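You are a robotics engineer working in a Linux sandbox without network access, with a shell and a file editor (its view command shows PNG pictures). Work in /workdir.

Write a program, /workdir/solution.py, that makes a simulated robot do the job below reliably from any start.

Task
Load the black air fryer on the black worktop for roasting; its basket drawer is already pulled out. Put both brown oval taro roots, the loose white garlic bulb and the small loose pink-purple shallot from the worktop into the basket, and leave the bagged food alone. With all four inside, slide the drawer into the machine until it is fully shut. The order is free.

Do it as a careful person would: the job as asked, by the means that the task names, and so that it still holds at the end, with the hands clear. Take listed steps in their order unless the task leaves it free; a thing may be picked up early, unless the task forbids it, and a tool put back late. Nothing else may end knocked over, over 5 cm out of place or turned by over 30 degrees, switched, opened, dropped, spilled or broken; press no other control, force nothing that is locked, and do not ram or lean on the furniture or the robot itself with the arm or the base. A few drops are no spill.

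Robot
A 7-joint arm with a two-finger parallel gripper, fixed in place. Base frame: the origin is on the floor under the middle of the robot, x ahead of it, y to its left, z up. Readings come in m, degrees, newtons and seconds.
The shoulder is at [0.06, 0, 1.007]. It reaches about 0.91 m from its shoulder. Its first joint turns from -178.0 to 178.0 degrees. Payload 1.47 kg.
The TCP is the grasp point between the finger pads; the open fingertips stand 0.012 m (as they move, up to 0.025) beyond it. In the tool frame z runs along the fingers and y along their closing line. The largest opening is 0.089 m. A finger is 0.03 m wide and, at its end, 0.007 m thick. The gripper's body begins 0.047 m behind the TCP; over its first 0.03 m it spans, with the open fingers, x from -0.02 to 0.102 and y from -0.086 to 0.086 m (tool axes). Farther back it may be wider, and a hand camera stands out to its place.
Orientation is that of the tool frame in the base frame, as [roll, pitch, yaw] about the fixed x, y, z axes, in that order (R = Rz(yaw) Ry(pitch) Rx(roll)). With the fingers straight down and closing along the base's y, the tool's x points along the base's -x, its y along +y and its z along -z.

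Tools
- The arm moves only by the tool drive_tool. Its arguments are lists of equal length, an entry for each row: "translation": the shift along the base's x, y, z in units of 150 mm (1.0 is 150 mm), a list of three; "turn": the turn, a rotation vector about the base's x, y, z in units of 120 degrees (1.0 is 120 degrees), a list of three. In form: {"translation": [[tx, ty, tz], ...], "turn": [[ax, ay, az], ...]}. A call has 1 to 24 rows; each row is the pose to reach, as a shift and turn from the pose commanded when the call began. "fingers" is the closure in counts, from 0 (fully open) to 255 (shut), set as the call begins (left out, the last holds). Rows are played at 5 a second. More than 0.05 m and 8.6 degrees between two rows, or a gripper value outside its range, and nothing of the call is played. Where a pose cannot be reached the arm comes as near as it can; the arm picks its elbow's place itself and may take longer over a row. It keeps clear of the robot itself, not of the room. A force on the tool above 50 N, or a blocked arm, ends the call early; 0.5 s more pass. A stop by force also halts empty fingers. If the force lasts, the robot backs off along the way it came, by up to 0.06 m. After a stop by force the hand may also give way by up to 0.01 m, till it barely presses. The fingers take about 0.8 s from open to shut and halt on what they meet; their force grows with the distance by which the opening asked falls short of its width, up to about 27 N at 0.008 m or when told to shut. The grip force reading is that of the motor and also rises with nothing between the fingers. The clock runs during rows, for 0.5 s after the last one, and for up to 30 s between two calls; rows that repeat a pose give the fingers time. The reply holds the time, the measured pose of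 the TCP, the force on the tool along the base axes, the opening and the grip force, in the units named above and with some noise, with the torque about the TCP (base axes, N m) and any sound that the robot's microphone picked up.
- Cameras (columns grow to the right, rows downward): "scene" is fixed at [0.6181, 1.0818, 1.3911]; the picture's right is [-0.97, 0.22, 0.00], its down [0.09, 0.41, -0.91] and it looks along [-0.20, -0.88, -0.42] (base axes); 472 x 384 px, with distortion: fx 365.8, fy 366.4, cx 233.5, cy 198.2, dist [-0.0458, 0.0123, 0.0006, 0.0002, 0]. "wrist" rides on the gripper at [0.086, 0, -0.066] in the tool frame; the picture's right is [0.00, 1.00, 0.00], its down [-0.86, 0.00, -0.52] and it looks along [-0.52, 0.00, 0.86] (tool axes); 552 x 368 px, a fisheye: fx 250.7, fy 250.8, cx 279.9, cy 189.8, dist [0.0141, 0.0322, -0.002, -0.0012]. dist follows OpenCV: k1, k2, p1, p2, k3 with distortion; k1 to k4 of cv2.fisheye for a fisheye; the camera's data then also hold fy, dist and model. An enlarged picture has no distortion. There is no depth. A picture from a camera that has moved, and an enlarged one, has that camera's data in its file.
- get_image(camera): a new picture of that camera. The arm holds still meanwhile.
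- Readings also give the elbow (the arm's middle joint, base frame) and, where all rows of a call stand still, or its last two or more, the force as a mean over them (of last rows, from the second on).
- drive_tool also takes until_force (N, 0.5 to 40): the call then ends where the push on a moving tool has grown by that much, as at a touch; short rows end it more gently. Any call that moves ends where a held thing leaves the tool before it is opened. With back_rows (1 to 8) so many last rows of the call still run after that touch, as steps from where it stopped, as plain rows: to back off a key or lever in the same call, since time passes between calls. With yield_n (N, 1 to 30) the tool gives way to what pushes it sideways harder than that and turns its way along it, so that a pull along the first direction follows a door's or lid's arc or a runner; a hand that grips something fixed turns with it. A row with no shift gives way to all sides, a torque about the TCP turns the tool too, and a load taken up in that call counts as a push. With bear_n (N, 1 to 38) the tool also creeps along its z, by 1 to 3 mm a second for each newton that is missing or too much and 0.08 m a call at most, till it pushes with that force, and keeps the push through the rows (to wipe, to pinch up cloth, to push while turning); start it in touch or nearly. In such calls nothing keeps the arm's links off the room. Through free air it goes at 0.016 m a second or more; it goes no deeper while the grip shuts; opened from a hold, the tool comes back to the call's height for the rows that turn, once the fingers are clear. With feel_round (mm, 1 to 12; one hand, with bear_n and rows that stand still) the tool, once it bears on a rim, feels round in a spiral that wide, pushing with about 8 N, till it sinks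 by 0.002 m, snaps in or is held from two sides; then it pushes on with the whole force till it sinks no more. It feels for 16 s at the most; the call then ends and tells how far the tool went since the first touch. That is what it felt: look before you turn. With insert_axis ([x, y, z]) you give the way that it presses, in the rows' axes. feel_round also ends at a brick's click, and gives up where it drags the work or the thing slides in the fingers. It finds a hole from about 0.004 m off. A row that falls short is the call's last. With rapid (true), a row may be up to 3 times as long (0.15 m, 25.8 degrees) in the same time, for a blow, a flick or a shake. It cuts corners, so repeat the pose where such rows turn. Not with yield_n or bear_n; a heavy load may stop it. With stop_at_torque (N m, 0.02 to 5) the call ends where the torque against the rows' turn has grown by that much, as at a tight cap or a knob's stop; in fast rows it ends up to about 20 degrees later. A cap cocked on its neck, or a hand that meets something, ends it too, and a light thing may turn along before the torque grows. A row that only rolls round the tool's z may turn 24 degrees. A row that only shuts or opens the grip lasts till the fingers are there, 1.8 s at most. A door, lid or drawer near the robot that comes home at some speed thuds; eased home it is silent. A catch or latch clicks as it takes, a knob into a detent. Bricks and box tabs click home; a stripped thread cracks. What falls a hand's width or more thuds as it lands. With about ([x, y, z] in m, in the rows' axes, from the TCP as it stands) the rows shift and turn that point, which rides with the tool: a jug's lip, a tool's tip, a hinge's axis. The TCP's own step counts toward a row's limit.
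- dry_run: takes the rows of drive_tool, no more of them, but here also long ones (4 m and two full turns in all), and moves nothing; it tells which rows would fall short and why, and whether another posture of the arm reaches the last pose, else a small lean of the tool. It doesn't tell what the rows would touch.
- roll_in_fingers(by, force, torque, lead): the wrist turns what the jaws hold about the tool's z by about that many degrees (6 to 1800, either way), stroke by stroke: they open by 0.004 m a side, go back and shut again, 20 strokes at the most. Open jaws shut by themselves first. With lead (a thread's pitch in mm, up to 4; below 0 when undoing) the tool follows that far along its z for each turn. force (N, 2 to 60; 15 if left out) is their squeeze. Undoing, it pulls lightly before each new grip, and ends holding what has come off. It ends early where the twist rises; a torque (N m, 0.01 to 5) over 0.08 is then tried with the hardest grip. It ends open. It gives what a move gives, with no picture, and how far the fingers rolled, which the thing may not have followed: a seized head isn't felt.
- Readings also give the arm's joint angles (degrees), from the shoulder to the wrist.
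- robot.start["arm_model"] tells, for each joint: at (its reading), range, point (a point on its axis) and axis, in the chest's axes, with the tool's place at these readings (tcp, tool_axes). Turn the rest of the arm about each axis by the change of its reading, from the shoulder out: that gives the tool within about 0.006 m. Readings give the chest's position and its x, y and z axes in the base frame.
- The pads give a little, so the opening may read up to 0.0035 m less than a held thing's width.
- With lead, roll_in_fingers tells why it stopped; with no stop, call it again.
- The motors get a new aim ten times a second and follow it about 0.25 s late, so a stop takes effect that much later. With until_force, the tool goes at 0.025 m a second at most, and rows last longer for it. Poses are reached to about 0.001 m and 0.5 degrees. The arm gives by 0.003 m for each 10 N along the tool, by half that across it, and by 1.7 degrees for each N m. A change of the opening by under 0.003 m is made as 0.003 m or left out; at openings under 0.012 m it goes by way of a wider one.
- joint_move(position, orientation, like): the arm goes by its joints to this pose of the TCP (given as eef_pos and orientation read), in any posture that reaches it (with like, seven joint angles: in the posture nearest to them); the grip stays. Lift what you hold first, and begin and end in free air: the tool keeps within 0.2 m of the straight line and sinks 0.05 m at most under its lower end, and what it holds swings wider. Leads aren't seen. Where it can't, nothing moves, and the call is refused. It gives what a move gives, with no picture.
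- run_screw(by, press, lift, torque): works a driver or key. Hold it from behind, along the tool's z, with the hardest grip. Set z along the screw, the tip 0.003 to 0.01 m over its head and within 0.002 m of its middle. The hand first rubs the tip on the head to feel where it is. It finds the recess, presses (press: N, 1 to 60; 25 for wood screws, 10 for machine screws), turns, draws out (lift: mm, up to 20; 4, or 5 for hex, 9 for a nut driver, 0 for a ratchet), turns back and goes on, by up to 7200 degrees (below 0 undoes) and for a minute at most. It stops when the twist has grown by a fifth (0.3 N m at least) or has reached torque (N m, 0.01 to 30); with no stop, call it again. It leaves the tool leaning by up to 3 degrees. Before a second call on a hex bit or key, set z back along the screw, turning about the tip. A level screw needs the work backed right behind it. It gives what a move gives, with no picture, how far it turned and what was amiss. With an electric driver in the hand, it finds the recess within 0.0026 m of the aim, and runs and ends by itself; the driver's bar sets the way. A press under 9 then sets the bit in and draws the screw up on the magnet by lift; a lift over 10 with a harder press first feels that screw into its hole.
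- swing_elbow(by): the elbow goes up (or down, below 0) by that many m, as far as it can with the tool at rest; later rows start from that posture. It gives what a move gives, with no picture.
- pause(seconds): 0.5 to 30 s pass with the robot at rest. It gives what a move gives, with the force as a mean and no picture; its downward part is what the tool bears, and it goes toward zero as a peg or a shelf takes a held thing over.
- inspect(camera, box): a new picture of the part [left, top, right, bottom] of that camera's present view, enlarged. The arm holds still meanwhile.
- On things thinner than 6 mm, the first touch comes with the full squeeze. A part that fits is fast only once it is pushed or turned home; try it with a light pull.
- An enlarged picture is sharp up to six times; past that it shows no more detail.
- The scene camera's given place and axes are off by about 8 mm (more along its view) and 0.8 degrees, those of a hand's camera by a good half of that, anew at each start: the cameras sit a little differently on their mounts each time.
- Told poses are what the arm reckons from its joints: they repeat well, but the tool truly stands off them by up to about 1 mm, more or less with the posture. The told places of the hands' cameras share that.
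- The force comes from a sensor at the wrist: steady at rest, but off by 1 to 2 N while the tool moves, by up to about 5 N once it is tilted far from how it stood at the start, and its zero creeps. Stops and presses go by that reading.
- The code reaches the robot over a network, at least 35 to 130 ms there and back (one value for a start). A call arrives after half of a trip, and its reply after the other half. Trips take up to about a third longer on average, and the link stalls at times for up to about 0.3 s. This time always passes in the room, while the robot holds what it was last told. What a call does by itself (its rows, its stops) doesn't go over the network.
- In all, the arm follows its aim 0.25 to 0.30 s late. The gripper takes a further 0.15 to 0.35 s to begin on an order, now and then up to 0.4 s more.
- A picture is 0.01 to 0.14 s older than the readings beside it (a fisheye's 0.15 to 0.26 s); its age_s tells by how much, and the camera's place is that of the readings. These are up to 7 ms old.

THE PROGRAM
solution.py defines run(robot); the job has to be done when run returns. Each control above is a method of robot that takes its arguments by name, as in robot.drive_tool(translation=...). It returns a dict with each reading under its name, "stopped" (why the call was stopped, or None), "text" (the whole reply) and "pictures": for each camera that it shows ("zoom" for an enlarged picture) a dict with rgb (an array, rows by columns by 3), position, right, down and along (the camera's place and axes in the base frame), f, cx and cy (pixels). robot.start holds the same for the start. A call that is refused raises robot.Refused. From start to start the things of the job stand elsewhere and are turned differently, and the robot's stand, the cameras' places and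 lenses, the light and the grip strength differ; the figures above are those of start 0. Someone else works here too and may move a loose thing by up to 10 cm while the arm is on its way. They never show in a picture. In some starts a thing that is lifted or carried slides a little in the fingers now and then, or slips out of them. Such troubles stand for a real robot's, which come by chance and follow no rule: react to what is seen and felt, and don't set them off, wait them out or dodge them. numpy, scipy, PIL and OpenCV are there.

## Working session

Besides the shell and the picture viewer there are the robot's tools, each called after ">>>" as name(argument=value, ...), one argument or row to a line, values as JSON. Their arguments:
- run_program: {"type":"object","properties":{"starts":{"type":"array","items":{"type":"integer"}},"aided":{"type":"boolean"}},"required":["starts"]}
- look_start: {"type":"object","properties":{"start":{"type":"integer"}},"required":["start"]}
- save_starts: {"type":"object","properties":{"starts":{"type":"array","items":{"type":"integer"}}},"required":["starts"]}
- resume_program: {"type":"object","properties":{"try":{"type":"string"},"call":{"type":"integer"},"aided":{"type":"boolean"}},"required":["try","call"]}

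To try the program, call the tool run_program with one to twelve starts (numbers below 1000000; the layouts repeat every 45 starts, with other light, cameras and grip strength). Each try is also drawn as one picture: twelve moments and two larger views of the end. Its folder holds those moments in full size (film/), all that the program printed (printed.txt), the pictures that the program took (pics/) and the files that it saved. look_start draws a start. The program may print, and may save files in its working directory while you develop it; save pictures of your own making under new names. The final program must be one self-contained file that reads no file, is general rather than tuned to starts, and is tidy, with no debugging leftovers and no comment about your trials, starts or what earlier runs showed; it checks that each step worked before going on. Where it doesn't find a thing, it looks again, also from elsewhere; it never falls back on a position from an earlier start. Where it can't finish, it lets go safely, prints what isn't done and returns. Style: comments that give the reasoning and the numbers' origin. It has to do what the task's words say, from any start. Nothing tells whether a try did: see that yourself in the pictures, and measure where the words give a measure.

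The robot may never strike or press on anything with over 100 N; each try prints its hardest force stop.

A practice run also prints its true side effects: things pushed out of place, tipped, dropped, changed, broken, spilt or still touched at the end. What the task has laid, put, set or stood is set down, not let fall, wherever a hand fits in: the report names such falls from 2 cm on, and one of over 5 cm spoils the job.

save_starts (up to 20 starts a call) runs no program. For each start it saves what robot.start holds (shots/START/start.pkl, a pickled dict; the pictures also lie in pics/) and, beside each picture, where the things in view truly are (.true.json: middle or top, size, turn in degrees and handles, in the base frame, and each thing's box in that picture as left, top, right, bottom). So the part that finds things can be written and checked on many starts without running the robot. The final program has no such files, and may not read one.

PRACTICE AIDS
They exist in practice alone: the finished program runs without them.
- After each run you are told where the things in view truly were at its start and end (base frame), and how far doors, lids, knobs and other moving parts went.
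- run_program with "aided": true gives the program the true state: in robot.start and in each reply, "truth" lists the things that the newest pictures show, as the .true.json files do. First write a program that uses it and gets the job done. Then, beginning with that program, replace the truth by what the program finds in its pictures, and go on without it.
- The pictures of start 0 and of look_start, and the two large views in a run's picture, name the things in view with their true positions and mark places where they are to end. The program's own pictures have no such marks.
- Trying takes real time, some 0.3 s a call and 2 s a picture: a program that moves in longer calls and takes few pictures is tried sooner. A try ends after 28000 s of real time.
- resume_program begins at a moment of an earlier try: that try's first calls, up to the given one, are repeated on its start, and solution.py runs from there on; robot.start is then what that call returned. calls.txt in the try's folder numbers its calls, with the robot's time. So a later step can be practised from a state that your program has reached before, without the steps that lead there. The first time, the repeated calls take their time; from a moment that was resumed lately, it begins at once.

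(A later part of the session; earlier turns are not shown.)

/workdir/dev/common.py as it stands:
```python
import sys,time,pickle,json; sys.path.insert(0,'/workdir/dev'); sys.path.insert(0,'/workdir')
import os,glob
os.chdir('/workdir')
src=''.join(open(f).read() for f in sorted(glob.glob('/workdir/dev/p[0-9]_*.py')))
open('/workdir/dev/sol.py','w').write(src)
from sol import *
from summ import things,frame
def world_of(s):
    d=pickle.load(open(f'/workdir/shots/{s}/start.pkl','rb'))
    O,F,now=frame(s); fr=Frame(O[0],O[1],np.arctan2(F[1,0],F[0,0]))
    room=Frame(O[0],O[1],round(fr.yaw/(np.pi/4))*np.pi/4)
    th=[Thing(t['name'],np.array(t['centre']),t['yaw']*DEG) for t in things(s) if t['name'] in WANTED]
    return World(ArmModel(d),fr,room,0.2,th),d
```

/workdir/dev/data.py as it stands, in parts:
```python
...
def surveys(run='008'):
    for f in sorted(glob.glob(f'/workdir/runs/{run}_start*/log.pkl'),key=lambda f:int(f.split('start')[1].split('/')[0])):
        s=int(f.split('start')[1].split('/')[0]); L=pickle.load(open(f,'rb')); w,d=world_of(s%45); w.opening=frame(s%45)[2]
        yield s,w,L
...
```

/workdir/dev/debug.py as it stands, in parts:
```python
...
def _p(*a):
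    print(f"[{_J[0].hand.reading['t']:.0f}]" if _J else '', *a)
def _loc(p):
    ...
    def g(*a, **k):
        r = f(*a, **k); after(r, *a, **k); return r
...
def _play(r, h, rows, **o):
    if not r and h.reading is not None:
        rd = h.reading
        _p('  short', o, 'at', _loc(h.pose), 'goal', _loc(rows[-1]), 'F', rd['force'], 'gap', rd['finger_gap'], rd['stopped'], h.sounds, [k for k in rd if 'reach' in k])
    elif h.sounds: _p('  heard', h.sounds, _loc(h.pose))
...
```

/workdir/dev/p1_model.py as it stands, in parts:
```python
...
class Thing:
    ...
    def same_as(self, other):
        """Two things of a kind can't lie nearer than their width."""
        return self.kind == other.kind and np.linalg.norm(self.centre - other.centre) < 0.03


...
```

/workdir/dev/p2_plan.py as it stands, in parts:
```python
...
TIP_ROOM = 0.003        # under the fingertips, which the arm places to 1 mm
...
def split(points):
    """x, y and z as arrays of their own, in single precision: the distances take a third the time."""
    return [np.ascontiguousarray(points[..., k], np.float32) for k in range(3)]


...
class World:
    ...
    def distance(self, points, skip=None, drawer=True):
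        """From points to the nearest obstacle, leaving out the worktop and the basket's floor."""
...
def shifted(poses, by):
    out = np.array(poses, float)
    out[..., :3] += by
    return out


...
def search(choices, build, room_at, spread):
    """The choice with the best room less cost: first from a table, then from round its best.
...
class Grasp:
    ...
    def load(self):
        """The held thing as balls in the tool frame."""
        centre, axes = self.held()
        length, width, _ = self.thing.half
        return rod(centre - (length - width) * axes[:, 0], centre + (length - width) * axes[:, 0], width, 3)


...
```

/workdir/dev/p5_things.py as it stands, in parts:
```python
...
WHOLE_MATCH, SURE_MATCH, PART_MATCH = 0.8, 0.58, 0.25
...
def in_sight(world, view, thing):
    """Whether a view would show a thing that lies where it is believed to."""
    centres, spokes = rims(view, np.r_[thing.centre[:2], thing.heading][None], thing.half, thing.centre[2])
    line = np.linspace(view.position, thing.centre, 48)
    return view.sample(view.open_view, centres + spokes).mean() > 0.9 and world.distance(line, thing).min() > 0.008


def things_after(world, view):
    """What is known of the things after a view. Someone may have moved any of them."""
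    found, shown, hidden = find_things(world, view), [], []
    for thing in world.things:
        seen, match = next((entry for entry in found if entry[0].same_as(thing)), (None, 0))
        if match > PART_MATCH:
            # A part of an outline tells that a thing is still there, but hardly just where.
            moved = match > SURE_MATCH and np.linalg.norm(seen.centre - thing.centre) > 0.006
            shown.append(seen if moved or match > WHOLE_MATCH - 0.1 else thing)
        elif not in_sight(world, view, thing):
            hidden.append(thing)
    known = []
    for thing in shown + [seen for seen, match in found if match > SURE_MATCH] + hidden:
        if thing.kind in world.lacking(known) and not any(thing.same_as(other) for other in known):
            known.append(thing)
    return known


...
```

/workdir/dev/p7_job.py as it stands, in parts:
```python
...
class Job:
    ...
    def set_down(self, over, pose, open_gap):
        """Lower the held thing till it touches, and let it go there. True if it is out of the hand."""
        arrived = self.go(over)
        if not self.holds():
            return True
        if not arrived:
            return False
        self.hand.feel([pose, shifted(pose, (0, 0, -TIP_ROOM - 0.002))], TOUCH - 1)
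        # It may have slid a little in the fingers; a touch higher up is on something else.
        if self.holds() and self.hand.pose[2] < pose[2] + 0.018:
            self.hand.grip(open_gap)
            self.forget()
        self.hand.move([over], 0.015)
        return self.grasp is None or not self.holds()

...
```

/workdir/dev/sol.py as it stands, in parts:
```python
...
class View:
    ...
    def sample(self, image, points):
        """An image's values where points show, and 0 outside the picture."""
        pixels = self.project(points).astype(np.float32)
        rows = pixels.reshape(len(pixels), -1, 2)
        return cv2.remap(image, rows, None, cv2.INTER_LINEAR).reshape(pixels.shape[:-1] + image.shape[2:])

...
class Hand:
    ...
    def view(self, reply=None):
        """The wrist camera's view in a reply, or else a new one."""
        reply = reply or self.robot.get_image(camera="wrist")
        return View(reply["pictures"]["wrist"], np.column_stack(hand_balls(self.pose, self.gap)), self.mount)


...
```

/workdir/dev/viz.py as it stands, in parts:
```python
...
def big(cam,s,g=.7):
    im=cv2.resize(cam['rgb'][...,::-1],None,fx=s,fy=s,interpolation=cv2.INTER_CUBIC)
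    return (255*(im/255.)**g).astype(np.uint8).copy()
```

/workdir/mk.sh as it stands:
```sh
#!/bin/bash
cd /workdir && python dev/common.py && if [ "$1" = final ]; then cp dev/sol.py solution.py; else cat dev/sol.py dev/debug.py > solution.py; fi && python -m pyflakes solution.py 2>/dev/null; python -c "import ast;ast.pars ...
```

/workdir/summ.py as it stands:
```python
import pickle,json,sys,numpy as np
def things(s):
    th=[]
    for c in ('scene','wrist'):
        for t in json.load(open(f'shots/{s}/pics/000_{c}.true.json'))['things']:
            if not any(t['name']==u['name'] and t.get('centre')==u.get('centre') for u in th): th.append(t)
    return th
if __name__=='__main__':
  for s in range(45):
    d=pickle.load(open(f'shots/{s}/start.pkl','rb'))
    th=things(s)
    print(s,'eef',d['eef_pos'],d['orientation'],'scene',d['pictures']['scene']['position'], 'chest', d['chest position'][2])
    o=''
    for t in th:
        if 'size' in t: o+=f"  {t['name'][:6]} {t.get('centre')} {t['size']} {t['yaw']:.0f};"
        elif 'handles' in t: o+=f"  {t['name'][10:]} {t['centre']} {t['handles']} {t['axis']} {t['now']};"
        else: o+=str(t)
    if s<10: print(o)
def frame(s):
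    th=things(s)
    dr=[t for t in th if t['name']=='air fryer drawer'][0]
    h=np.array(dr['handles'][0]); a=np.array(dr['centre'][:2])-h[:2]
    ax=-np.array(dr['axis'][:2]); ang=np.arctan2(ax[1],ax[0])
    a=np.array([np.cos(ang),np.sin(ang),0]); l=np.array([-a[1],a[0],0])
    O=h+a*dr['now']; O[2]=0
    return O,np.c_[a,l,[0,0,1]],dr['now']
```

View /workdir/runs/010_start0/film.png

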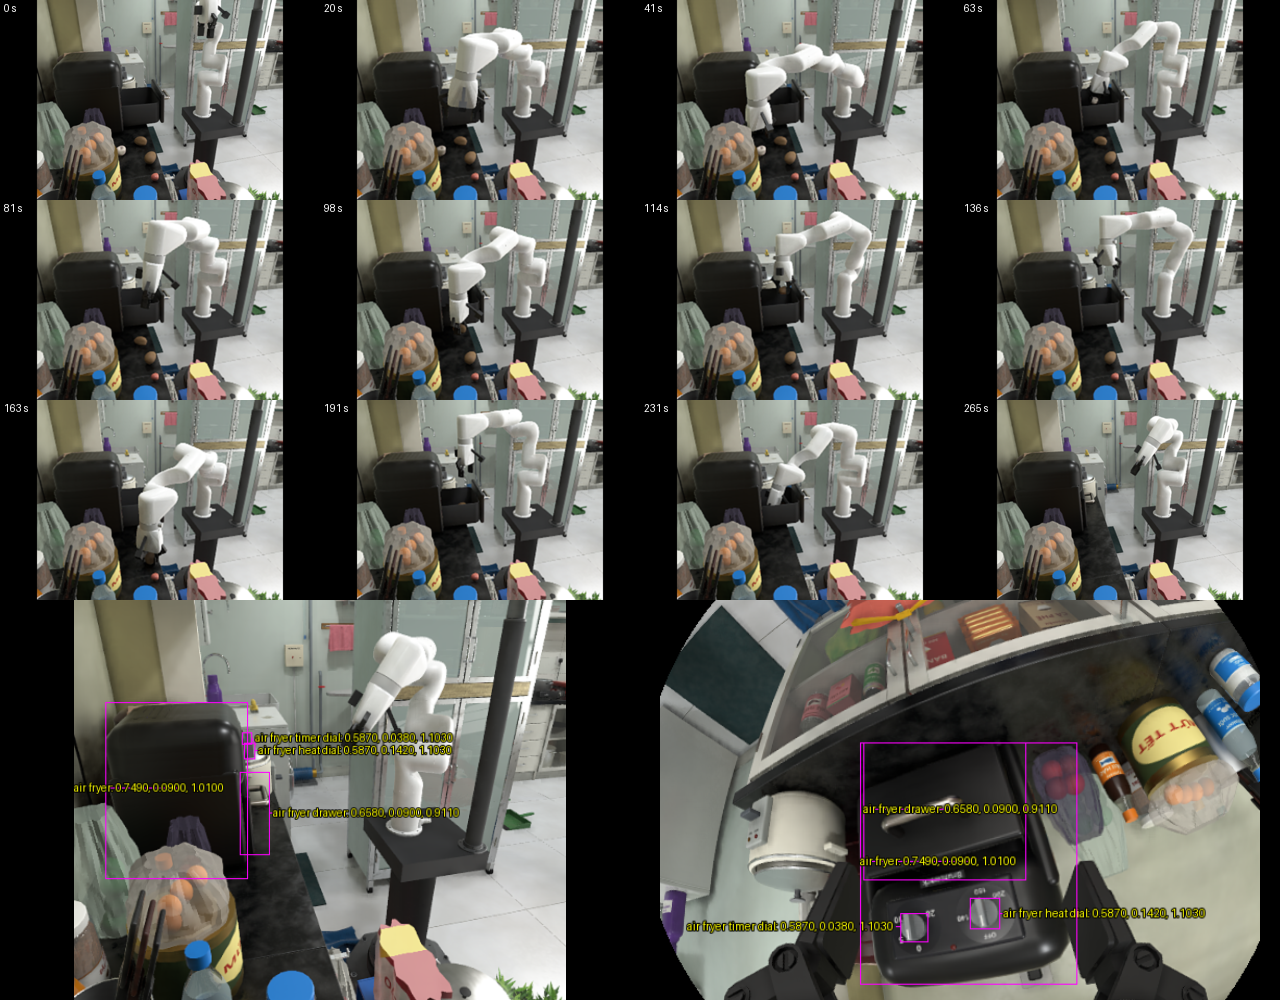

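```bash
cd /workdir; head -14 runs/010_start0/printed.txt | cut -c1-220; echo; head -22 runs/010_start36/printed.txt | cut -c1-220
```

```text
[25]   view6 t(542,349) g(639,400) open 0.200
[25]   view6 t(542,350) g(639,399) t(520,476) s(522,575) open 0.200
[25]   view6 t(542,352) g(638,399) t(519,476) s(521,575) open 0.200
[25]   view6 t(543,349) g(638,399) t(520,475) s(521,576) open 0.200
[25] survey [548.6  91.2  -0.3] room [549.2  91.2  -0.1] 0.2 mount [1.9 0.  0.8] [-0.1 -0.4  0.2]
[34]   view7 t(542,350) g(639,399) t(520,476) s(522,575) open 0.200
[39]   view8 t(542,350) g(640,397) t(520,476) s(522,575) open 0.200
[39] aim garlic bulb room0 17 room 17 width 46 pose [ 89. 306. 848.  -3.  -1. 110.] moved [ 1.  -1.6]
[51] take True gap 0.0452
[71] set_down True [ -4. -31. 884. -20.   0. 110.]
[77]   view9 t(542,349) gB(555,57) t(520,476) s(522,575) open 0.200
[81]   view10 t(542,350) gB(555,57) t(520,476) s(522,575) open 0.200
[86]   view11 t(543,350) t(522,477) gB(555,57) s(522,575) open 0.200
[86] aim taro root room0 64 room 64 width 46 pose [ -7. 259. 846.   0.   0. 147.] moved [1.1 0.5]

[22]   view5 s(497,480) g(423,410) open 0.141
[22]   view5 s(497,479) g(423,409) t(472,558) t(448,329) open 0.141
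[22]   view5 s(498,479) g(423,409) t(473,559) t(450,329) open 0.141
[22]   view5 s(497,480) g(423,409) t(472,559) t(450,328) open 0.141
[22] survey [446.1 144.3  -1.4] room [448.1 144.3  -0.2] 0.141 mount [-3.5 -2.3  0.4] [-0.8 -0.  -0.2]
[40]   short {'until_force': 4} at [-120.    0. 1005.    0.    0.  130.] goal [-134.   -0. 1005.    0.    0.  130.] F [1.6, 0.2, -0.4] gap 0.0 stopped in row 7: the force on the tool changed by as much as was asked; the 
[47] draw_out 0.2 [446.1 144.3]
[52]   view7 s(497,479) g(423,409) t(472,558) t(448,329) open 0.200
[57]   view8 s(496,479) g(422,409) t(473,556) t(448,329) open 0.200
[57] aim garlic bulb room0 41 room 40 width 46 pose [-30. 264. 846.   0.   0. 115.] moved [-0.3 -0.3]
[68] take True gap 0.0424
[83]   short {'until_force': 3} at [ 15. -26. 876. -20.  16. 142.] goal [ 15. -26. 873. -20.  16. 142.] F [0.1, -0.3, 0.4] gap 0.0424 stopped in row 18: the force on the tool changed by as much as was asked; the commande
[88] set_down True [ 15. -26. 878. -20.  16. 142.]
[90]   tight route 3 to [ -80.   20. 1100.    0.    0.  140.]
[98]   view9 s(497,479) t(448,324) gB(467,116) t(473,556) open 0.200
[103]   view10 s(497,479) t(448,329) t(472,558) gB(467,116) open 0.200
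[108]   view11 s(497,479) t(448,328) t(472,558) gB(467,116) open 0.200
[108] aim taro root room0 17 room 17 width 46 pose [ -2. 185. 850.   2.   9. 101.] moved [-0.4 -0.7]
[119] take True gap 0.0459
[137]   short {'until_force': 3} at [ -30.   57.  880.   -2.   -7. -120.] goal [ -30.   57.  874.   -2.   -7. -120.] F [0.2, -0.4, 0.3] gap 0.0464 stopped in row 17: the force on the tool changed by as much as was asked;
[141] set_down True [ -30.   57.  879.   -2.   -7. -120.]
[155]   view12 s(497,479) gB(467,115) tB(410,216) t(472,558) open 0.200
```

```bash
cd /workdir && python - <<'EOF'
s=open('dev/p5_things.py').read()
s=s.replace('''            moved = match > SURE_MATCH and np.linalg.norm(seen.centre - thing.centre) > 0.006
            shown.append(seen if moved or match > WHOLE_MATCH - 0.1 else thing)''','''            whole = match > WHOLE_MATCH or match > SURE_MATCH and in_sight(world, view, seen)
            shown.append(seen if whole else thing)''')
s=s.replace('''    return view.sample(view.open_view, centres + spokes).mean() > 0.9 and world.distance(line, thing).min() > 0.008''','''    others = replace(world, things=[other for other in world.things if not other.same_as(thing)])
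    return view.sample(view.open_view, centres + spokes).mean() > 0.9 and others.distance(line).min() > 0.008''')
open('dev/p5_things.py','w').write(s)
s=open('dev/p7_job.py').read()
s=s.replace("shifted(pose, (0, 0, -TIP_ROOM - 0.002))","shifted(pose, (0, 0, -0.01))")
open('dev/p7_job.py','w').write(s)
s=open('dev/debug.py').read()
s=s.replace('''    print(f"[{_J[0].hand.reading['t']:.0f}]" if _J else '', *a)''','''    print(f"[{_J[0].hand.reading['t']:.0f}]" if _J else '', *a, file=open('debug.txt', 'a'))''')
s=s.replace("rd['stopped'], h.sounds","(rd['stopped'] or '').split(';')[0].replace('the force on the tool changed by as much as was asked','touch'), h.sounds")
open('dev/debug.py','w').write(s)
EOF
./mk.sh
```

```text
1340 solution.py
```

>>> run_program(
  starts=[48,71,60,63,76,54,79,70],
)

```text
start 48: the program ran to its end; ended at 292 s after 142 calls; force stops 0; side effects: none; picture: runs/011_start48/film.png
truly, at the start (base frame, m): taro root middle [0.52, 0.33, 0.841], turned -90.0 degrees; air fryer basket top [0.54, 0.09, 0.848], turned -90.0 degrees; taro root middle [0.539, 0.427, 0.841], turned 155.0 degrees; garlic bulb middle [0.591, 0.334, 0.837], turned 136.0 degrees; shallot middle [0.547, 0.232, 0.833], turned -144.0 degrees; air fryer drawer middle [0.458, 0.09, 0.911], slid to 0.2 (shut 0.0, open 0.2); air fryer heat dial middle [0.587, 0.142, 1.103], turned to 0.0 degrees (shut 0.0, open 230.0); air fryer timer dial middle [0.587, 0.038, 1.103], turned to 0.0 degrees (shut 0.0, open 240.0); market bag middle [0.544, 0.217, 1.665], turned -90.0 degrees
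truly, at the end (base frame, m): air fryer drawer middle [0.658, 0.09, 0.911], slid to 0.0 (shut 0.0, open 0.2); air fryer heat dial middle [0.588, 0.142, 1.103], turned to 0.0 degrees (shut 0.0, open 230.0); air fryer timer dial middle [0.588, 0.038, 1.103], turned to 0.0 degrees (shut 0.0, open 240.0); air fryer middle [0.749, 0.09, 1.01], turned -90.0 degrees
truly, parts that move: air fryer drawer slides from 0 (shut) to 200 (open) mm: 200 at the start, -0 to 200 on the way, 0 at the end; air fryer heat dial turns from 0 (shut) to 230 (open) degrees: 0 at the start, 0 to 0 on the way, 0 at the end; air fryer timer dial turns from 0 (shut) to 240 (open) degrees: 0 at the start, 0 to 0 on the way, 0 at the end; rice cooker lever slides from 0 (shut) to 16 (open) mm: -0 at the start, -0 to -0 on the way, -0 at the end
Done: the four things are in the basket and the drawer is shut.

start 71: the program ran to its end; ended at 311 s after 156 calls; force stops 0; side effects: none; picture: runs/011_start71/film.png
truly, at the start (base frame, m): taro root middle [0.144, 0.632, 0.841], turned 142.0 degrees; air fryer basket top [0.318, 0.445, 0.848], turned -45.0 degrees; taro root middle [0.085, 0.735, 0.841], turned -2.0 degrees; garlic bulb middle [0.205, 0.672, 0.837], turned -45.0 degrees; shallot middle [0.192, 0.532, 0.833], turned -100.0 degrees; air fryer drawer middle [0.26, 0.387, 0.911], slid to 0.2 (shut 0.0, open 0.2); air fryer heat dial middle [0.315, 0.516, 1.103], turned to 0.0 degrees (shut 0.0, open 230.0); air fryer timer dial middle [0.389, 0.442, 1.103], turned to 0.0 degrees (shut 0.0, open 240.0)
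truly, at the end (base frame, m): air fryer drawer middle [0.402, 0.53, 0.911], slid to 0.0 (shut 0.0, open 0.2); air fryer heat dial middle [0.315, 0.518, 1.103], turned to 0.0 degrees (shut 0.0, open 230.0); air fryer timer dial middle [0.388, 0.444, 1.103], turned to 0.0 degrees (shut 0.0, open 240.0); air fryer middle [0.466, 0.594, 1.01], turned -45.0 degrees
truly, parts that move: air fryer drawer slides from 0 (shut) to 200 (open) mm: 200 at the start, -0 to 200 on the way, 0 at the end; air fryer heat dial turns from 0 (shut) to 230 (open) degrees: 0 at the start, 0 to 0 on the way, 0 at the end; air fryer timer dial turns from 0 (shut) to 240 (open) degrees: 0 at the start, 0 to 0 on the way, 0 at the end; rice cooker lever slides from 0 (shut) to 16 (open) mm: -0 at the start, -0 to -0 on the way, -0 at the end
Done: the four things are in the basket and the drawer is shut.

start 60: the program ran to its end; ended at 241 s after 124 calls; force stops 0; side effects: none; picture: runs/011_start60/film.png
truly, at the start (base frame, m): taro root middle [0.55, 0.244, 0.841], turned -4.0 degrees; air fryer basket top [0.54, 0.09, 0.848], turned -90.0 degrees; taro root middle [0.535, 0.6, 0.841], turned 157.0 degrees; garlic bulb middle [0.618, 0.383, 0.837], turned -6.0 degrees; shallot middle [0.535, 0.321, 0.833], turned -96.0 degrees; air fryer drawer middle [0.458, 0.09, 0.911], slid to 0.2 (shut 0.0, open 0.2); air fryer heat dial middle [0.587, 0.142, 1.103], turned to 0.0 degrees (shut 0.0, open 230.0); air fryer timer dial middle [0.587, 0.038, 1.103], turned to 0.0 degrees (shut 0.0, open 240.0); market bag middle [0.544, 0.217, 1.665], turned -90.0 degrees; air fryer middle [0.749, 0.09, 1.01], turned -90.0 degrees
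truly, at the end (base frame, m): air fryer drawer middle [0.658, 0.09, 0.911], slid to 0.0 (shut 0.0, open 0.2); air fryer heat dial middle [0.587, 0.142, 1.103], turned to 0.0 degrees (shut 0.0, open 230.0); air fryer timer dial middle [0.587, 0.038, 1.103], turned to 0.0 degrees (shut 0.0, open 240.0); air fryer middle [0.749, 0.09, 1.01], turned -90.0 degrees
truly, parts that move: air fryer drawer slides from 0 (shut) to 200 (open) mm: 200 at the start, -0 to 200 on the way, 0 at the end; air fryer heat dial turns from 0 (shut) to 230 (open) degrees: 0 at the start, 0 to 0 on the way, 0 at the end; air fryer timer dial turns from 0 (shut) to 240 (open) degrees: 0 at the start, 0 to 0 on the way, 0 at the end; rice cooker lever slides from 0 (shut) to 16 (open) mm: -0 at the start, -0 to -0 on the way, -0 at the end
Done: the four things are in the basket and the drawer is shut.

start 63: the program ran to its end; ended at 360 s after 182 calls; force stops 0; side effects: none; picture: runs/011_start63/film.png
truly, at the start (base frame, m): taro root middle [0.508, -0.164, 0.841], turned 168.0 degrees; air fryer basket top [0.41, -0.283, 0.848], turned -135.0 degrees; taro root middle [0.615, -0.097, 0.841], turned -133.0 degrees; garlic bulb middle [0.732, 0.022, 0.837], turned 4.0 degrees; shallot middle [0.773, 0.115, 0.833], turned -20.0 degrees; air fryer drawer middle [0.352, -0.225, 0.911], slid to 0.2 (shut 0.0, open 0.2); air fryer heat dial middle [0.48, -0.28, 1.103], turned to 0.0 degrees (shut 0.0, open 230.0)
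truly, at the end (base frame, m): air fryer drawer middle [0.494, -0.366, 0.911], slid to 0.0 (shut 0.0, open 0.2); air fryer heat dial middle [0.481, -0.28, 1.103], turned to 0.0 degrees (shut 0.0, open 230.0); air fryer timer dial middle [0.407, -0.353, 1.103], turned to 0.0 degrees (shut 0.0, open 240.0); air fryer middle [0.558, -0.43, 1.01], turned -135.0 degrees
truly, parts that move: air fryer drawer slides from 0 (shut) to 200 (open) mm: 200 at the start, -0 to 200 on the way, 0 at the end; air fryer heat dial turns from 0 (shut) to 230 (open) degrees: 0 at the start, 0 to 0 on the way, 0 at the end; air fryer timer dial turns from 0 (shut) to 240 (open) degrees: 0 at the start, 0 to 0 on the way, 0 at the end; rice cooker lever slides from 0 (shut) to 16 (open) mm: -0 at the start, -0 to -0 on the way, -0 at the end
Done: the four things are in the basket and the drawer is shut.

start 76: the program ran to its end; ended at 307 s after 158 calls; force stops 0; side effects: none; picture: runs/011_start76/film.png
truly, at the start (base frame, m): taro root middle [0.477, 0.253, 0.841], turned 149.0 degrees; air fryer basket top [0.503, 0.09, 0.848], turned -90.0 degrees; taro root middle [0.528, 0.594, 0.841], turned 138.0 degrees; garlic bulb middle [0.562, 0.307, 0.837], turned -25.0 degrees; shallot middle [0.448, 0.525, 0.833], turned 110.0 degrees; air fryer drawer middle [0.421, 0.09, 0.911], slid to 0.1875 (shut 0.0, open 0.2); air fryer timer dial middle [0.537, 0.038, 1.103], turned to 0.0 degrees (shut 0.0, open 240.0); air fryer heat dial middle [0.537, 0.142, 1.103], turned to 0.0 degrees (shut 0.0, open 230.0); market bag middle [0.494, 0.217, 1.665], turned -90.0 degrees; rice cooker lid middle [0.545, -0.212, 1.004], turned -90.0 degrees
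truly, at the end (base frame, m): air fryer drawer middle [0.61, 0.092, 0.911], slid to 0.0 (shut 0.0, open 0.2); air fryer heat dial middle [0.54, 0.145, 1.103], turned to 0.0 degrees (shut 0.0, open 230.0); air fryer timer dial middle [0.539, 0.041, 1.103], turned to 0.0 degrees (shut 0.0, open 240.0); air fryer middle [0.7, 0.091, 1.01], turned -91.0 degrees
truly, parts that move: air fryer drawer slides from 0 (shut) to 200 (open) mm: 187.5 at the start, -0 to 200 on the way, 0 at the end; air fryer timer dial turns from 0 (shut) to 240 (open) degrees: 0 at the start, 0 to 0 on the way, 0 at the end; air fryer heat dial turns from 0 (shut) to 230 (open) degrees: 0 at the start, 0 to 0 on the way, 0 at the end; rice cooker lever slides from 0 (shut) to 16 (open) mm: -0 at the start, -0 to -0 on the way, -0 at the end
Done: the four things are in the basket and the drawer is shut.

start 54: the program ran to its end; ended at 334 s after 181 calls; force stops 0; side effects: none; picture: runs/011_start54/film.png
truly, at the start (base frame, m): taro root middle [0.592, 0.266, 0.841], turned 1.0 degrees; air fryer basket top [0.59, 0.09, 0.848], turned -90.0 degrees; taro root middle [0.665, 0.418, 0.841], turned -97.0 degrees; garlic bulb middle [0.671, 0.321, 0.837], turned 168.0 degrees; shallot middle [0.726, 0.439, 0.833], turned 73.0 degrees; air fryer drawer middle [0.508, 0.09, 0.911], slid to 0.2 (shut 0.0, open 0.2); air fryer timer dial middle [0.637, 0.038, 1.103], turned to 0.0 degrees (shut 0.0, open 240.0); air fryer heat dial middle [0.637, 0.142, 1.103], turned to 0.0 degrees (shut 0.0, open 230.0); rice cooker lid middle [0.645, -0.212, 1.004], turned -90.0 degrees; rice cooker lever middle [0.52, -0.212, 0.891], slid to -0.0 (shut 0.0, open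 0.016)
truly, at the end (base frame, m): air fryer drawer middle [0.708, 0.09, 0.911], slid to 0.0 (shut 0.0, open 0.2); air fryer heat dial middle [0.638, 0.142, 1.103], turned to 0.0 degrees (shut 0.0, open 230.0); air fryer timer dial middle [0.638, 0.038, 1.103], turned to 0.0 degrees (shut 0.0, open 240.0); air fryer middle [0.799, 0.09, 1.01], turned -90.0 degrees
truly, parts that move: air fryer drawer slides from 0 (shut) to 200 (open) mm: 200 at the start, -0 to 200 on the way, 0 at the end; air fryer timer dial turns from 0 (shut) to 240 (open) degrees: 0 at the start, 0 to 0 on the way, 0 at the end; air fryer heat dial turns from 0 (shut) to 230 (open) degrees: 0 at the start, 0 to 0 on the way, 0 at the end; rice cooker lever slides from 0 (shut) to 16 (open) mm: -0 at the start, -0 to -0 on the way, -0 at the end
Done: the four things are in the basket and the drawer is shut.

start 79: the program ran to its end; ended at 369 s after 183 calls; force stops 0; side effects: none; picture: runs/011_start79/film.png
truly, at the start (base frame, m): taro root middle [0.691, -0.088, 0.841], turned -17.0 degrees; air fryer basket top [0.446, -0.247, 0.848], turned -135.0 degrees; taro root middle [0.741, 0.069, 0.841], turned -60.0 degrees; garlic bulb middle [0.661, 0.012, 0.837], turned 153.0 degrees; shallot middle [0.805, -0.12, 0.833], turned -116.0 degrees; air fryer drawer middle [0.388, -0.189, 0.911], slid to 0.2 (shut 0.0, open 0.2); air fryer heat dial middle [0.516, -0.244, 1.103], turned to 0.0 degrees (shut 0.0, open 230.0); air fryer timer dial middle [0.442, -0.318, 1.103], turned to 0.0 degrees (shut 0.0, open 240.0); market bag middle [0.538, -0.16, 1.665], turned -135.0 degrees
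truly, at the end (base frame, m): air fryer drawer middle [0.529, -0.331, 0.911], slid to 0.0 (shut 0.0, open 0.2); air fryer heat dial middle [0.516, -0.244, 1.103], turned to 0.0 degrees (shut 0.0, open 230.0); air fryer timer dial middle [0.442, -0.318, 1.103], turned to 0.0 degrees (shut 0.0, open 240.0); air fryer middle [0.593, -0.395, 1.01], turned -135.0 degrees
truly, parts that move: air fryer drawer slides from 0 (shut) to 200 (open) mm: 200 at the start, -0 to 200 on the way, 0 at the end; air fryer heat dial turns from 0 (shut) to 230 (open) degrees: 0 at the start, 0 to 0 on the way, 0 at the end; air fryer timer dial turns from 0 (shut) to 240 (open) degrees: 0 at the start, 0 to 0 on the way, 0 at the end; rice cooker lever slides from 0 (shut) to 16 (open) mm: -0 at the start, -0 to -0 on the way, -0 at the end
Done: the four things are in the basket and the drawer is shut.

start 70: the program ran to its end; ended at 301 s after 150 calls; force stops 0; side effects: none; picture: runs/011_start70/film.png
truly, at the start (base frame, m): taro root middle [0.476, 0.399, 0.841], turned 109.0 degrees; air fryer basket top [0.508, 0.09, 0.848], turned -90.0 degrees; taro root middle [0.519, 0.634, 0.841], turned -6.0 degrees; garlic bulb middle [0.535, 0.494, 0.837], turned 89.0 degrees; shallot middle [0.512, 0.555, 0.833], turned -177.0 degrees; air fryer drawer middle [0.426, 0.09, 0.911], slid to 0.182 (shut 0.0, open 0.2); air fryer heat dial middle [0.537, 0.142, 1.103], turned to 0.0 degrees (shut 0.0, open 230.0); air fryer timer dial middle [0.537, 0.038, 1.103], turned to 0.0 degrees (shut 0.0, open 240.0); air fryer middle [0.698, 0.09, 1.01], turned -90.0 degrees; bag of dried chillies middle [0.69, 0.329, 0.915], turned -90.0 degrees
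truly, at the end (base frame, m): air fryer drawer middle [0.608, 0.09, 0.911], slid to 0.0 (shut 0.0, open 0.2); air fryer heat dial middle [0.537, 0.142, 1.103], turned to 0.0 degrees (shut 0.0, open 230.0); air fryer timer dial middle [0.537, 0.038, 1.103], turned to 0.0 degrees (shut 0.0, open 240.0); air fryer middle [0.698, 0.09, 1.01], turned -90.0 degrees
truly, parts that move: air fryer drawer slides from 0 (shut) to 200 (open) mm: 182 at the start, -0 to 200 on the way, 0 at the end; air fryer heat dial turns from 0 (shut) to 230 (open) degrees: 0 at the start, 0 to 0 on the way, 0 at the end; air fryer timer dial turns from 0 (shut) to 240 (open) degrees: 0 at the start, 0 to 0 on the way, 0 at the end; rice cooker lever slides from 0 (shut) to 16 (open) mm: -0 at the start, -0 to -0 on the way, -0 at the end
Done: the four things are in the basket and the drawer is shut.
```

```bash
cd /workdir; cat > dev/brief.py <<'EOF'
import sys,re,glob
# anomalies only
for d in sorted(glob.glob(f'/workdir/runs/{sys.argv[1]}_start*'),key=lambda f:int(f.split('start')[1])):
    if len(sys.argv)>2 and d.split('start')[1] not in sys.argv[2:]: continue
    print('==',d.split('/')[-1]); L=open(d+'/debug.txt').read().splitlines(); o=''
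    for l in L:
        t=l.split(']')[0][1:]
        if ' view' in l: continue
        if ' survey ' in l: o+=l.split('] ',1)[1].split(' room ')[0]+' '+re.search(r'\] (0\.\d+) mount',l).group(1)+'; '
        elif ' aim ' in l:
            m=re.search(r'aim (\w).* room0 (-?\d+) (?:room (-?\d+) .*pose \[(.*?)\] moved \[(.*?)\]|None)',l)
            if m.group(3) is None: o+=f'\n  {t} AIM-LOST {m.group(1)} '
            else:
                p=[float(x) for x in m.group(4).split()]; mv=(sum(float(x)**2 for x in m.group(5).split()))**.5
                o+=f'\n  {t} {m.group(1)} room {m.group(2)}/{m.group(3)} lean {(p[3]**2+p[4]**2)**.5:.0f} mv {mv:.0f} '
        elif ' take ' in l: o+=l.split('] ',1)[1].replace('take True gap','gap')+' '
        elif ' set_down True' in l: o+='put '
        elif ' short ' in l:
            m=re.search(r"short (\{.*?\}) at \[(.*?)\] goal \[(.*?)\]",l); a,g=[[float(x) for x in m.group(k).split()] for k in (2,3)]
            if "': 3}" in m.group(1) and 'touch' in l and a[2]-g[2]<16: o+=f'touch{a[2]-g[2]-10:+.0f} '
            elif "': 12}" in m.group(1) and 'click' in l: o+=f'\n  click {a[0]:.0f} '
            else: o+='\n    !'+re.sub(r' +',' ',l)+' '
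        elif ' tight ' in l: o+='tight'+l.split('route ')[1].split(' to')[0]+' '
        elif ' end' in l: o+=t
        else: o+=re.sub(r'(\.\d{4})\d+',r'\1',l.split('] ',1)[1])+' '
    print(o)
EOF
python dev/brief.py 011
cat > dev/lastbasket.py <<'EOF'
from common import *
from viz import big
ims=[]
for d in sorted(glob.glob(f'/workdir/runs/{sys.argv[1]}_start*'),key=lambda f:int(f.split('start')[1])):
    L=pickle.load(open(d+'/log.pkl','rb')); k=max(i for i,e in enumerate(L) if e['world'] and e['world']['opening']>.1)
    row=[]
    for e in (L[k],L[-1]):
        row.append(cv2.resize(big(e['picture'],1,.6)[:,60:500],None,fx=.62,fy=.62,interpolation=cv2.INTER_AREA))
    im=np.hstack(row); cv2.putText(im,d.split('start')[1],(5,20),0,.7,(0,0,255),2); ims.append(im)
while len(ims)%3: ims.append(ims[0]*0)
cv2.imwrite('v/a.png',np.vstack([np.hstack(ims[i:i+3]) for i in range(0,len(ims),3)]))
EOF
python dev/lastbasket.py 011
```

```text
== 011_start48
survey [546.3  92.8   0.6] 0.199; 
  39 g room 17/17 lean 0 mv 1 gap 0.0455 touch+1 put 
  86 t room 47/47 lean 0 mv 2 gap 0.0455 touch+0 put 
  148 t room 73/73 lean 0 mv 1 gap 0.0445 touch+0 put 
  195 s room -0/-0 lean 11 mv 1 
    ![200] short {'until_force': 4} at [ -4. 147. 882. -9. 7. 88.] goal [ 0. 143. 853. -9. 7. 88.] F [0.1, -0.1, 1.2] gap 0.052 stopped in row 10: touch [] take False gap 0.052 
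  221 s room -2/-1 lean 11 mv 0 
    ![228] short {'until_force': 4} at [ 1. 148. 854. -2. 11. -79.] goal [ 1. 147. 850. -2. 11. -79.] F [-0.2, 0.8, -0.3] gap 0.052 stopped in row 20: touch [] gap 0.0312 touch+0 put 
  click -25 push_home True 0 shut 0 292
== 011_start54
survey [596.   89.8   0.6] 0.197; 
  37 g room 17/16 lean 5 mv 2 gap 0.0408 touch-2 put 
  113 t room 16/16 lean 16 mv 1 gap 0.0439 touch+2 put 
  192 s room 16/19 lean 24 mv 1 gap 0.0299 touch-3 put 
  268 t room 17/17 lean 14 mv 5 gap 0.0585 touch+1 put 
  click -24 push_home True 0 shut 0 334
== 011_start60
survey [545.9  90.2   0.7] 0.198; 
  38 g room 26/25 lean 0 mv 1 gap 0.0393 touch-4 put 
  87 s room 34/34 lean 0 mv 0 gap 0.0272 touch-5 put 
  131 t room 30/30 lean 13 mv 1 gap 0.0428 touch+1 put 
  180 t room 11/11 lean 19 mv 0 gap 0.0632 touch+3 put 
  click -23 push_home True 0 shut 0.0010 241
== 011_start63
survey [ 415.2 -283.3  -44.3] 0.197; 
  38 g room 22/22 lean 0 mv 1 gap 0.0472 touch+0 put 
  117 t room 60/60 lean 0 mv 1 gap 0.0448 touch+0 put 
  214 s room 32/38 lean 6 mv 2 gap 0.0272 touch-6 put 
  298 t room 16/14 lean 25 mv 3 gap 0.0576 touch+1 put 
  click -21 push_home True 0 shut 0 360
== 011_start70
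survey [496.8  89.6  -0. ] 0.182; 
    ![41] short {'until_force': 4} at [-118. 1. 1005. 0. 0. 130.] goal [-134. 0. 1005. 0. 0. 130.] F [1.0, 0.7, 0.0] gap 0.0 stopped in row 10: touch [] draw_out 0.2 [496.8  89.6] 
  58 t room 49/46 lean 0 mv 2 gap 0.0455 touch+1 put 
  107 g room 20/20 lean 0 mv 2 gap 0.0444 touch-3 put 
  185 s room 18/25 lean 4 mv 5 gap 0.03 touch-5 put 
  235 t room 16/17 lean 20 mv 2 gap 0.0555 touch+3 put 
  click -23 push_home True 0 shut 0 301
== 011_start71
survey [319.7 447.7  46.3] 0.2; 
  37 g room 16/17 lean 6 mv 1 
    ![41] short {'until_force': 4} at [ 76. 246. 894. -4. 4. 129.] goal [ 81. 238. 848. -4. 4. 129.] F [-0.4, 0.0, 0.0] gap 0.064 stopped in row 7: the arm was blocked [] take False gap 0.064 
  53 t room 31/31 lean 7 mv 2 gap 0.044 touch+1 put 
  133 t room 16/16 lean 16 mv 1 gap 0.0456 touch+2 put 
  184 g room 16/16 lean 5 mv 1 gap 0.0404 touch-1 put 
  248 s room 12/12 lean 21 mv 3 gap 0.03 touch-3 put 
  click -19 push_home True 0 shut 0 310
== 011_start76
survey [498.5  90.5   0.5] 0.187; 
    ![40] short {'until_force': 4} at [-119. 0. 1005. -0. 0. 130.] goal [-134. -0. 1005. 0. 0. 130.] F [1.2, 0.4, -0.3] gap 0.0 stopped in row 9: touch [] draw_out 0.2 [499.5  90.5] 
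  57 s room 40/40 lean 0 mv 1 gap 0.0272 touch-2 put tight-0 
    ![106] short {} at [ 59. 227. 921. -4. 7. 138.] goal [ 60. 226. 919. -4. 7. 138.] F [0.0, -0.6, 0.1] gap 0.064 stopped in row 11: the arm was blocked [] 
  107 g room 16/16 lean 8 mv 3 
    ![110] short {'until_force': 4} at [ 60. 227. 910. -4. 8. 138.] goal [ 67. 217. 850. -4. 7. 138.] F [0.3, -0.7, 0.5] gap 0.064 stopped in row 4: touch [] take False gap 0.064 
    ![116] short {} at [ -15. 358. 1087. -9. 5. 158.] goal [ -19. 362. 1085. -9. 5. 159.] F [0.7, -0.5, 0.8] gap 0.0888 [] 
  125 g room 16/16 lean 9 mv 1 
    ![129] short {'until_force': 4} at [ 62. 223. 899. -3. 7. 67.] goal [ 65. 215. 851. -4. 8. 67.] F [0.3, -0.5, 0.1] gap 0.064 stopped in row 6: the arm was blocked [] take False gap 0.064 
  142 t room 35/36 lean 12 mv 2 gap 0.0423 touch+4 put 
  203 g room 16/16 lean 25 mv 2 gap 0.0396 touch-2 put 
  246 t room 16/16 lean 20 mv 3 gap 0.0528 touch+1 put 
  click -25 push_home True 0 shut 0 307
== 011_start79
survey [ 446.9 -243.7  -44.2] 0.187; 
    ![44] short {'until_force': 4} at [-108. 0. 1004. -0. 0. 130.] goal [-134. 0. 1005. 0. 0. 130.] F [0.9, -0.4, -0.4] gap 0.0 stopped in row 6: touch [] draw_out 0.1860 [ 446.9 -243.7] 
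  61 g room 44/43 lean 0 mv 1 gap 0.046 touch-2 put 
    ![106] short {'until_force': 4} at [-108. -0. 1005. 0. 0. 130.] goal [-134. 0. 1005. 0. 0. 130.] F [1.0, -0.3, -1.1] gap 0.0 stopped in row 6: touch [] draw_out 0.1860 [ 446.9 -243.7] 
  123 t room 73/73 lean 1 mv 0 gap 0.0439 touch-1 put 
    ![186] short {'until_force': 4} at [-108. -0. 1005. 0. -0. 130.] goal [-134. 0. 1005. 0. 0. 130.] F [0.6, -0.3, -0.1] gap 0.0 stopped in row 6: touch [] draw_out 0.1860 [ 446.9 -243.7] 
  205 t room 27/28 lean 1 mv 6 gap 0.046 touch+0 put 
    ![254] short {'until_force': 4} at [-108. -1. 1005. 0. -0. 130.] goal [-134. 0. 1005. 0. 0. 130.] F [1.3, -0.9, -0.5] gap 0.0 stopped in row 6: touch [] draw_out 0.1860 [ 446.9 -243.7] 
  306 s room 8/7 lean 30 mv 4 gap 0.032 touch-2 put 
  click -14 push_home True 0 shut 0 368
```

View /workdir/v/a.png

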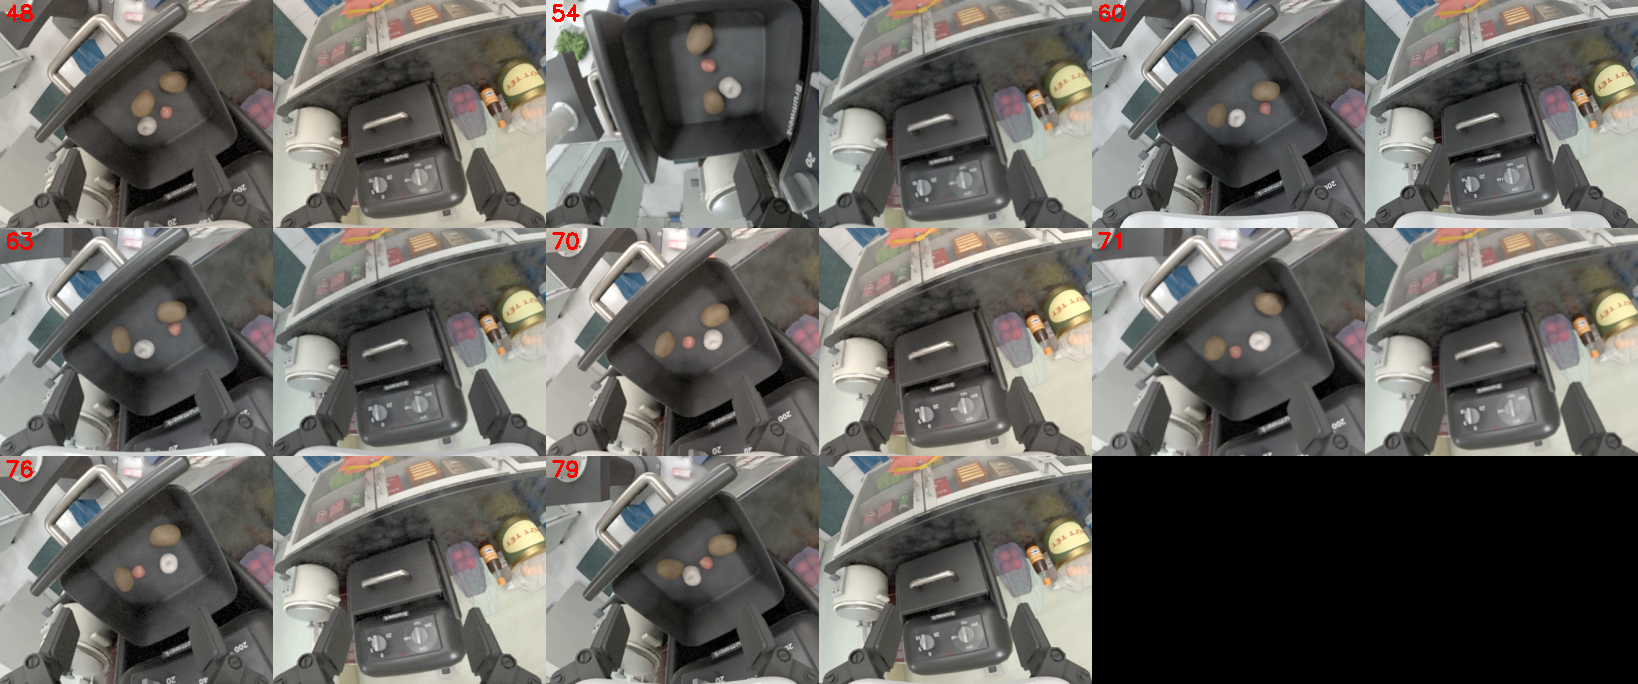

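```bash
cd /workdir && grep -n -A12 "set_down True" runs/011_start76/debug.txt | head -24 | cut -c1-200; ls runs/011_start76/film runs/011_start76/pics | head -50; python - <<'EOF'
import sys; sys.path.insert(0,'dev')
from common import *
from viz import big
w,d=world_of(31); print(w.arm.hand_length,w.arm.hand_offset,w.arm.upper,w.arm.fore)
L=pickle.load(open('runs/011_start76/log.pkl','rb'))
ims=[big(e['picture'],1.3,.6) for e in L if 100<e['t']<127]; print([e['t'] for e in L])
cv2.imwrite('v/a.png',np.hstack(ims[:3]))
EOF
```

```text
13:[87] set_down True [ -4. -27. 880. -14.  14. 130.]
14-[88]   tight route -0 to [ -80.   20. 1100.    0.    0.  140.]
15-[96]   view9 g(564,307) t(477,255) sB(492,53) t(533,591) open 0.200
16-[101]   view10 g(563,306) t(478,252) t(531,594) sB(492,53) open 0.200
17-[106]   short {} at [ 59. 227. 921.  -4.   7. 138.] goal [ 60. 226. 919.  -4.   7. 138.] F [0.0, -0.6, 0.1] gap 0.064 stopped in row 11: the arm was blocked  []
18-[107]   view11 g(566,306) t(480,252) t(531,594) sB(492,53) open 0.200
19-[107] aim garlic bulb room0 16 room 16 width 46 pose [ 67. 217. 850.  -4.   7. 138.] moved [2.6 0.4]
20-[110]   short {'until_force': 4} at [ 60. 227. 910.  -4.   8. 138.] goal [ 67. 217. 850.  -4.   7. 138.] F [0.3, -0.7, 0.5] gap 0.064 stopped in row 4: touch  []
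21-[111] take False gap 0.064
22-[116]   short {} at [ -15.  358. 1087.   -9.    5.  158.] goal [ -19.  362. 1085.   -9.    5.  159.] F [0.7, -0.5, 0.8] gap 0.0888   []
23-[117]   view12 g(564,306) t(478,252) t(531,594) sB(492,53) open 0.200
24-[125]   view13 g(564,305) t(478,252) t(531,594) sB(492,53) open 0.200
25-[125] aim garlic bulb room0 16 room 16 width 46 pose [ 65. 215. 851.  -4.   8.  67.] moved [ 0.3 -1.1]
--
33:[179] set_down True [ -31.   56.  880.   -2.   -7. -120.]
34-[192]   view16 t(478,252) g(564,307) sB(494,56) tB(460,155) open 0.198
35-[198]   view17 t(478,252) g(564,306) sB(494,56) tB(460,155) open 0.198
36-[203]   view18 t(480,253) g(566,305) sB(494,56) tB(460,155) open 0.198
37-[203] aim garlic bulb room0 16 room 16 width 46 pose [ 66. 220. 851.  -9.  23. 111.] moved [ 2.2 -0.4]
38-[214] take True gap 0.0396
39-[227]   short {'until_force': 3} at [ 20.  29. 880. -20.   0. 150.] goal [ 20.  28. 872. -20.   0. 150.] F [1.5, -0.2, 2.2] gap 0.0392 stopped in row 17: touch  []
40:[232] set_down True [ 20.  28. 882. -20.   0. 150.]
41-[236]   view19 t(480,253) sB(494,56) tB(460,155) gB(519,124) open 0.198
42-[241]   view20 t(478,252) sB(494,56) tB(460,155) gB(519,124) open 0.198
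runs/011_start76/film:
00_0s.png
01_17s.png
02_38s.png
03_56s.png
04_78s.png
05_100s.png
06_129s.png
07_153s.png
08_184s.png
09_219s.png
10_262s.png
11_307s.png

runs/011_start76/pics:
000_scene.json
000_scene.png
000_wrist.json
000_wrist.png
003_wrist.json
003_wrist.png
007_wrist.json
007_wrist.png
011_wrist.json
011_wrist.png
015_wrist.json
015_wrist.png
018_wrist.json
018_wrist.png
032_wrist.json
032_wrist.png
036_wrist.json
036_wrist.png
041_wrist.json
041_wrist.png
063_wrist.json
063_wrist.png
067_wrist.json
067_wrist.png
072_wrist.json
072_wrist.png
081_wrist.json
081_wrist.png
087_wrist.json
087_wrist.png
097_wrist.json
097_wrist.png
101_wrist.json
101_wrist.png
126_wrist.json
0.2467772 0.07608088267457028 0.2976300556059485 0.35111715993383175
[0.0, 4.5, 8.3, 13.1, 17.3, 22.3, 46.9, 51.6, 57.0, 96.4, 101.2, 107.0, 116.6, 124.9, 136.3, 141.8, 192.5, 197.5, 202.7, 236.2, 241.0, 246.5, 282.5, 307.1]
```

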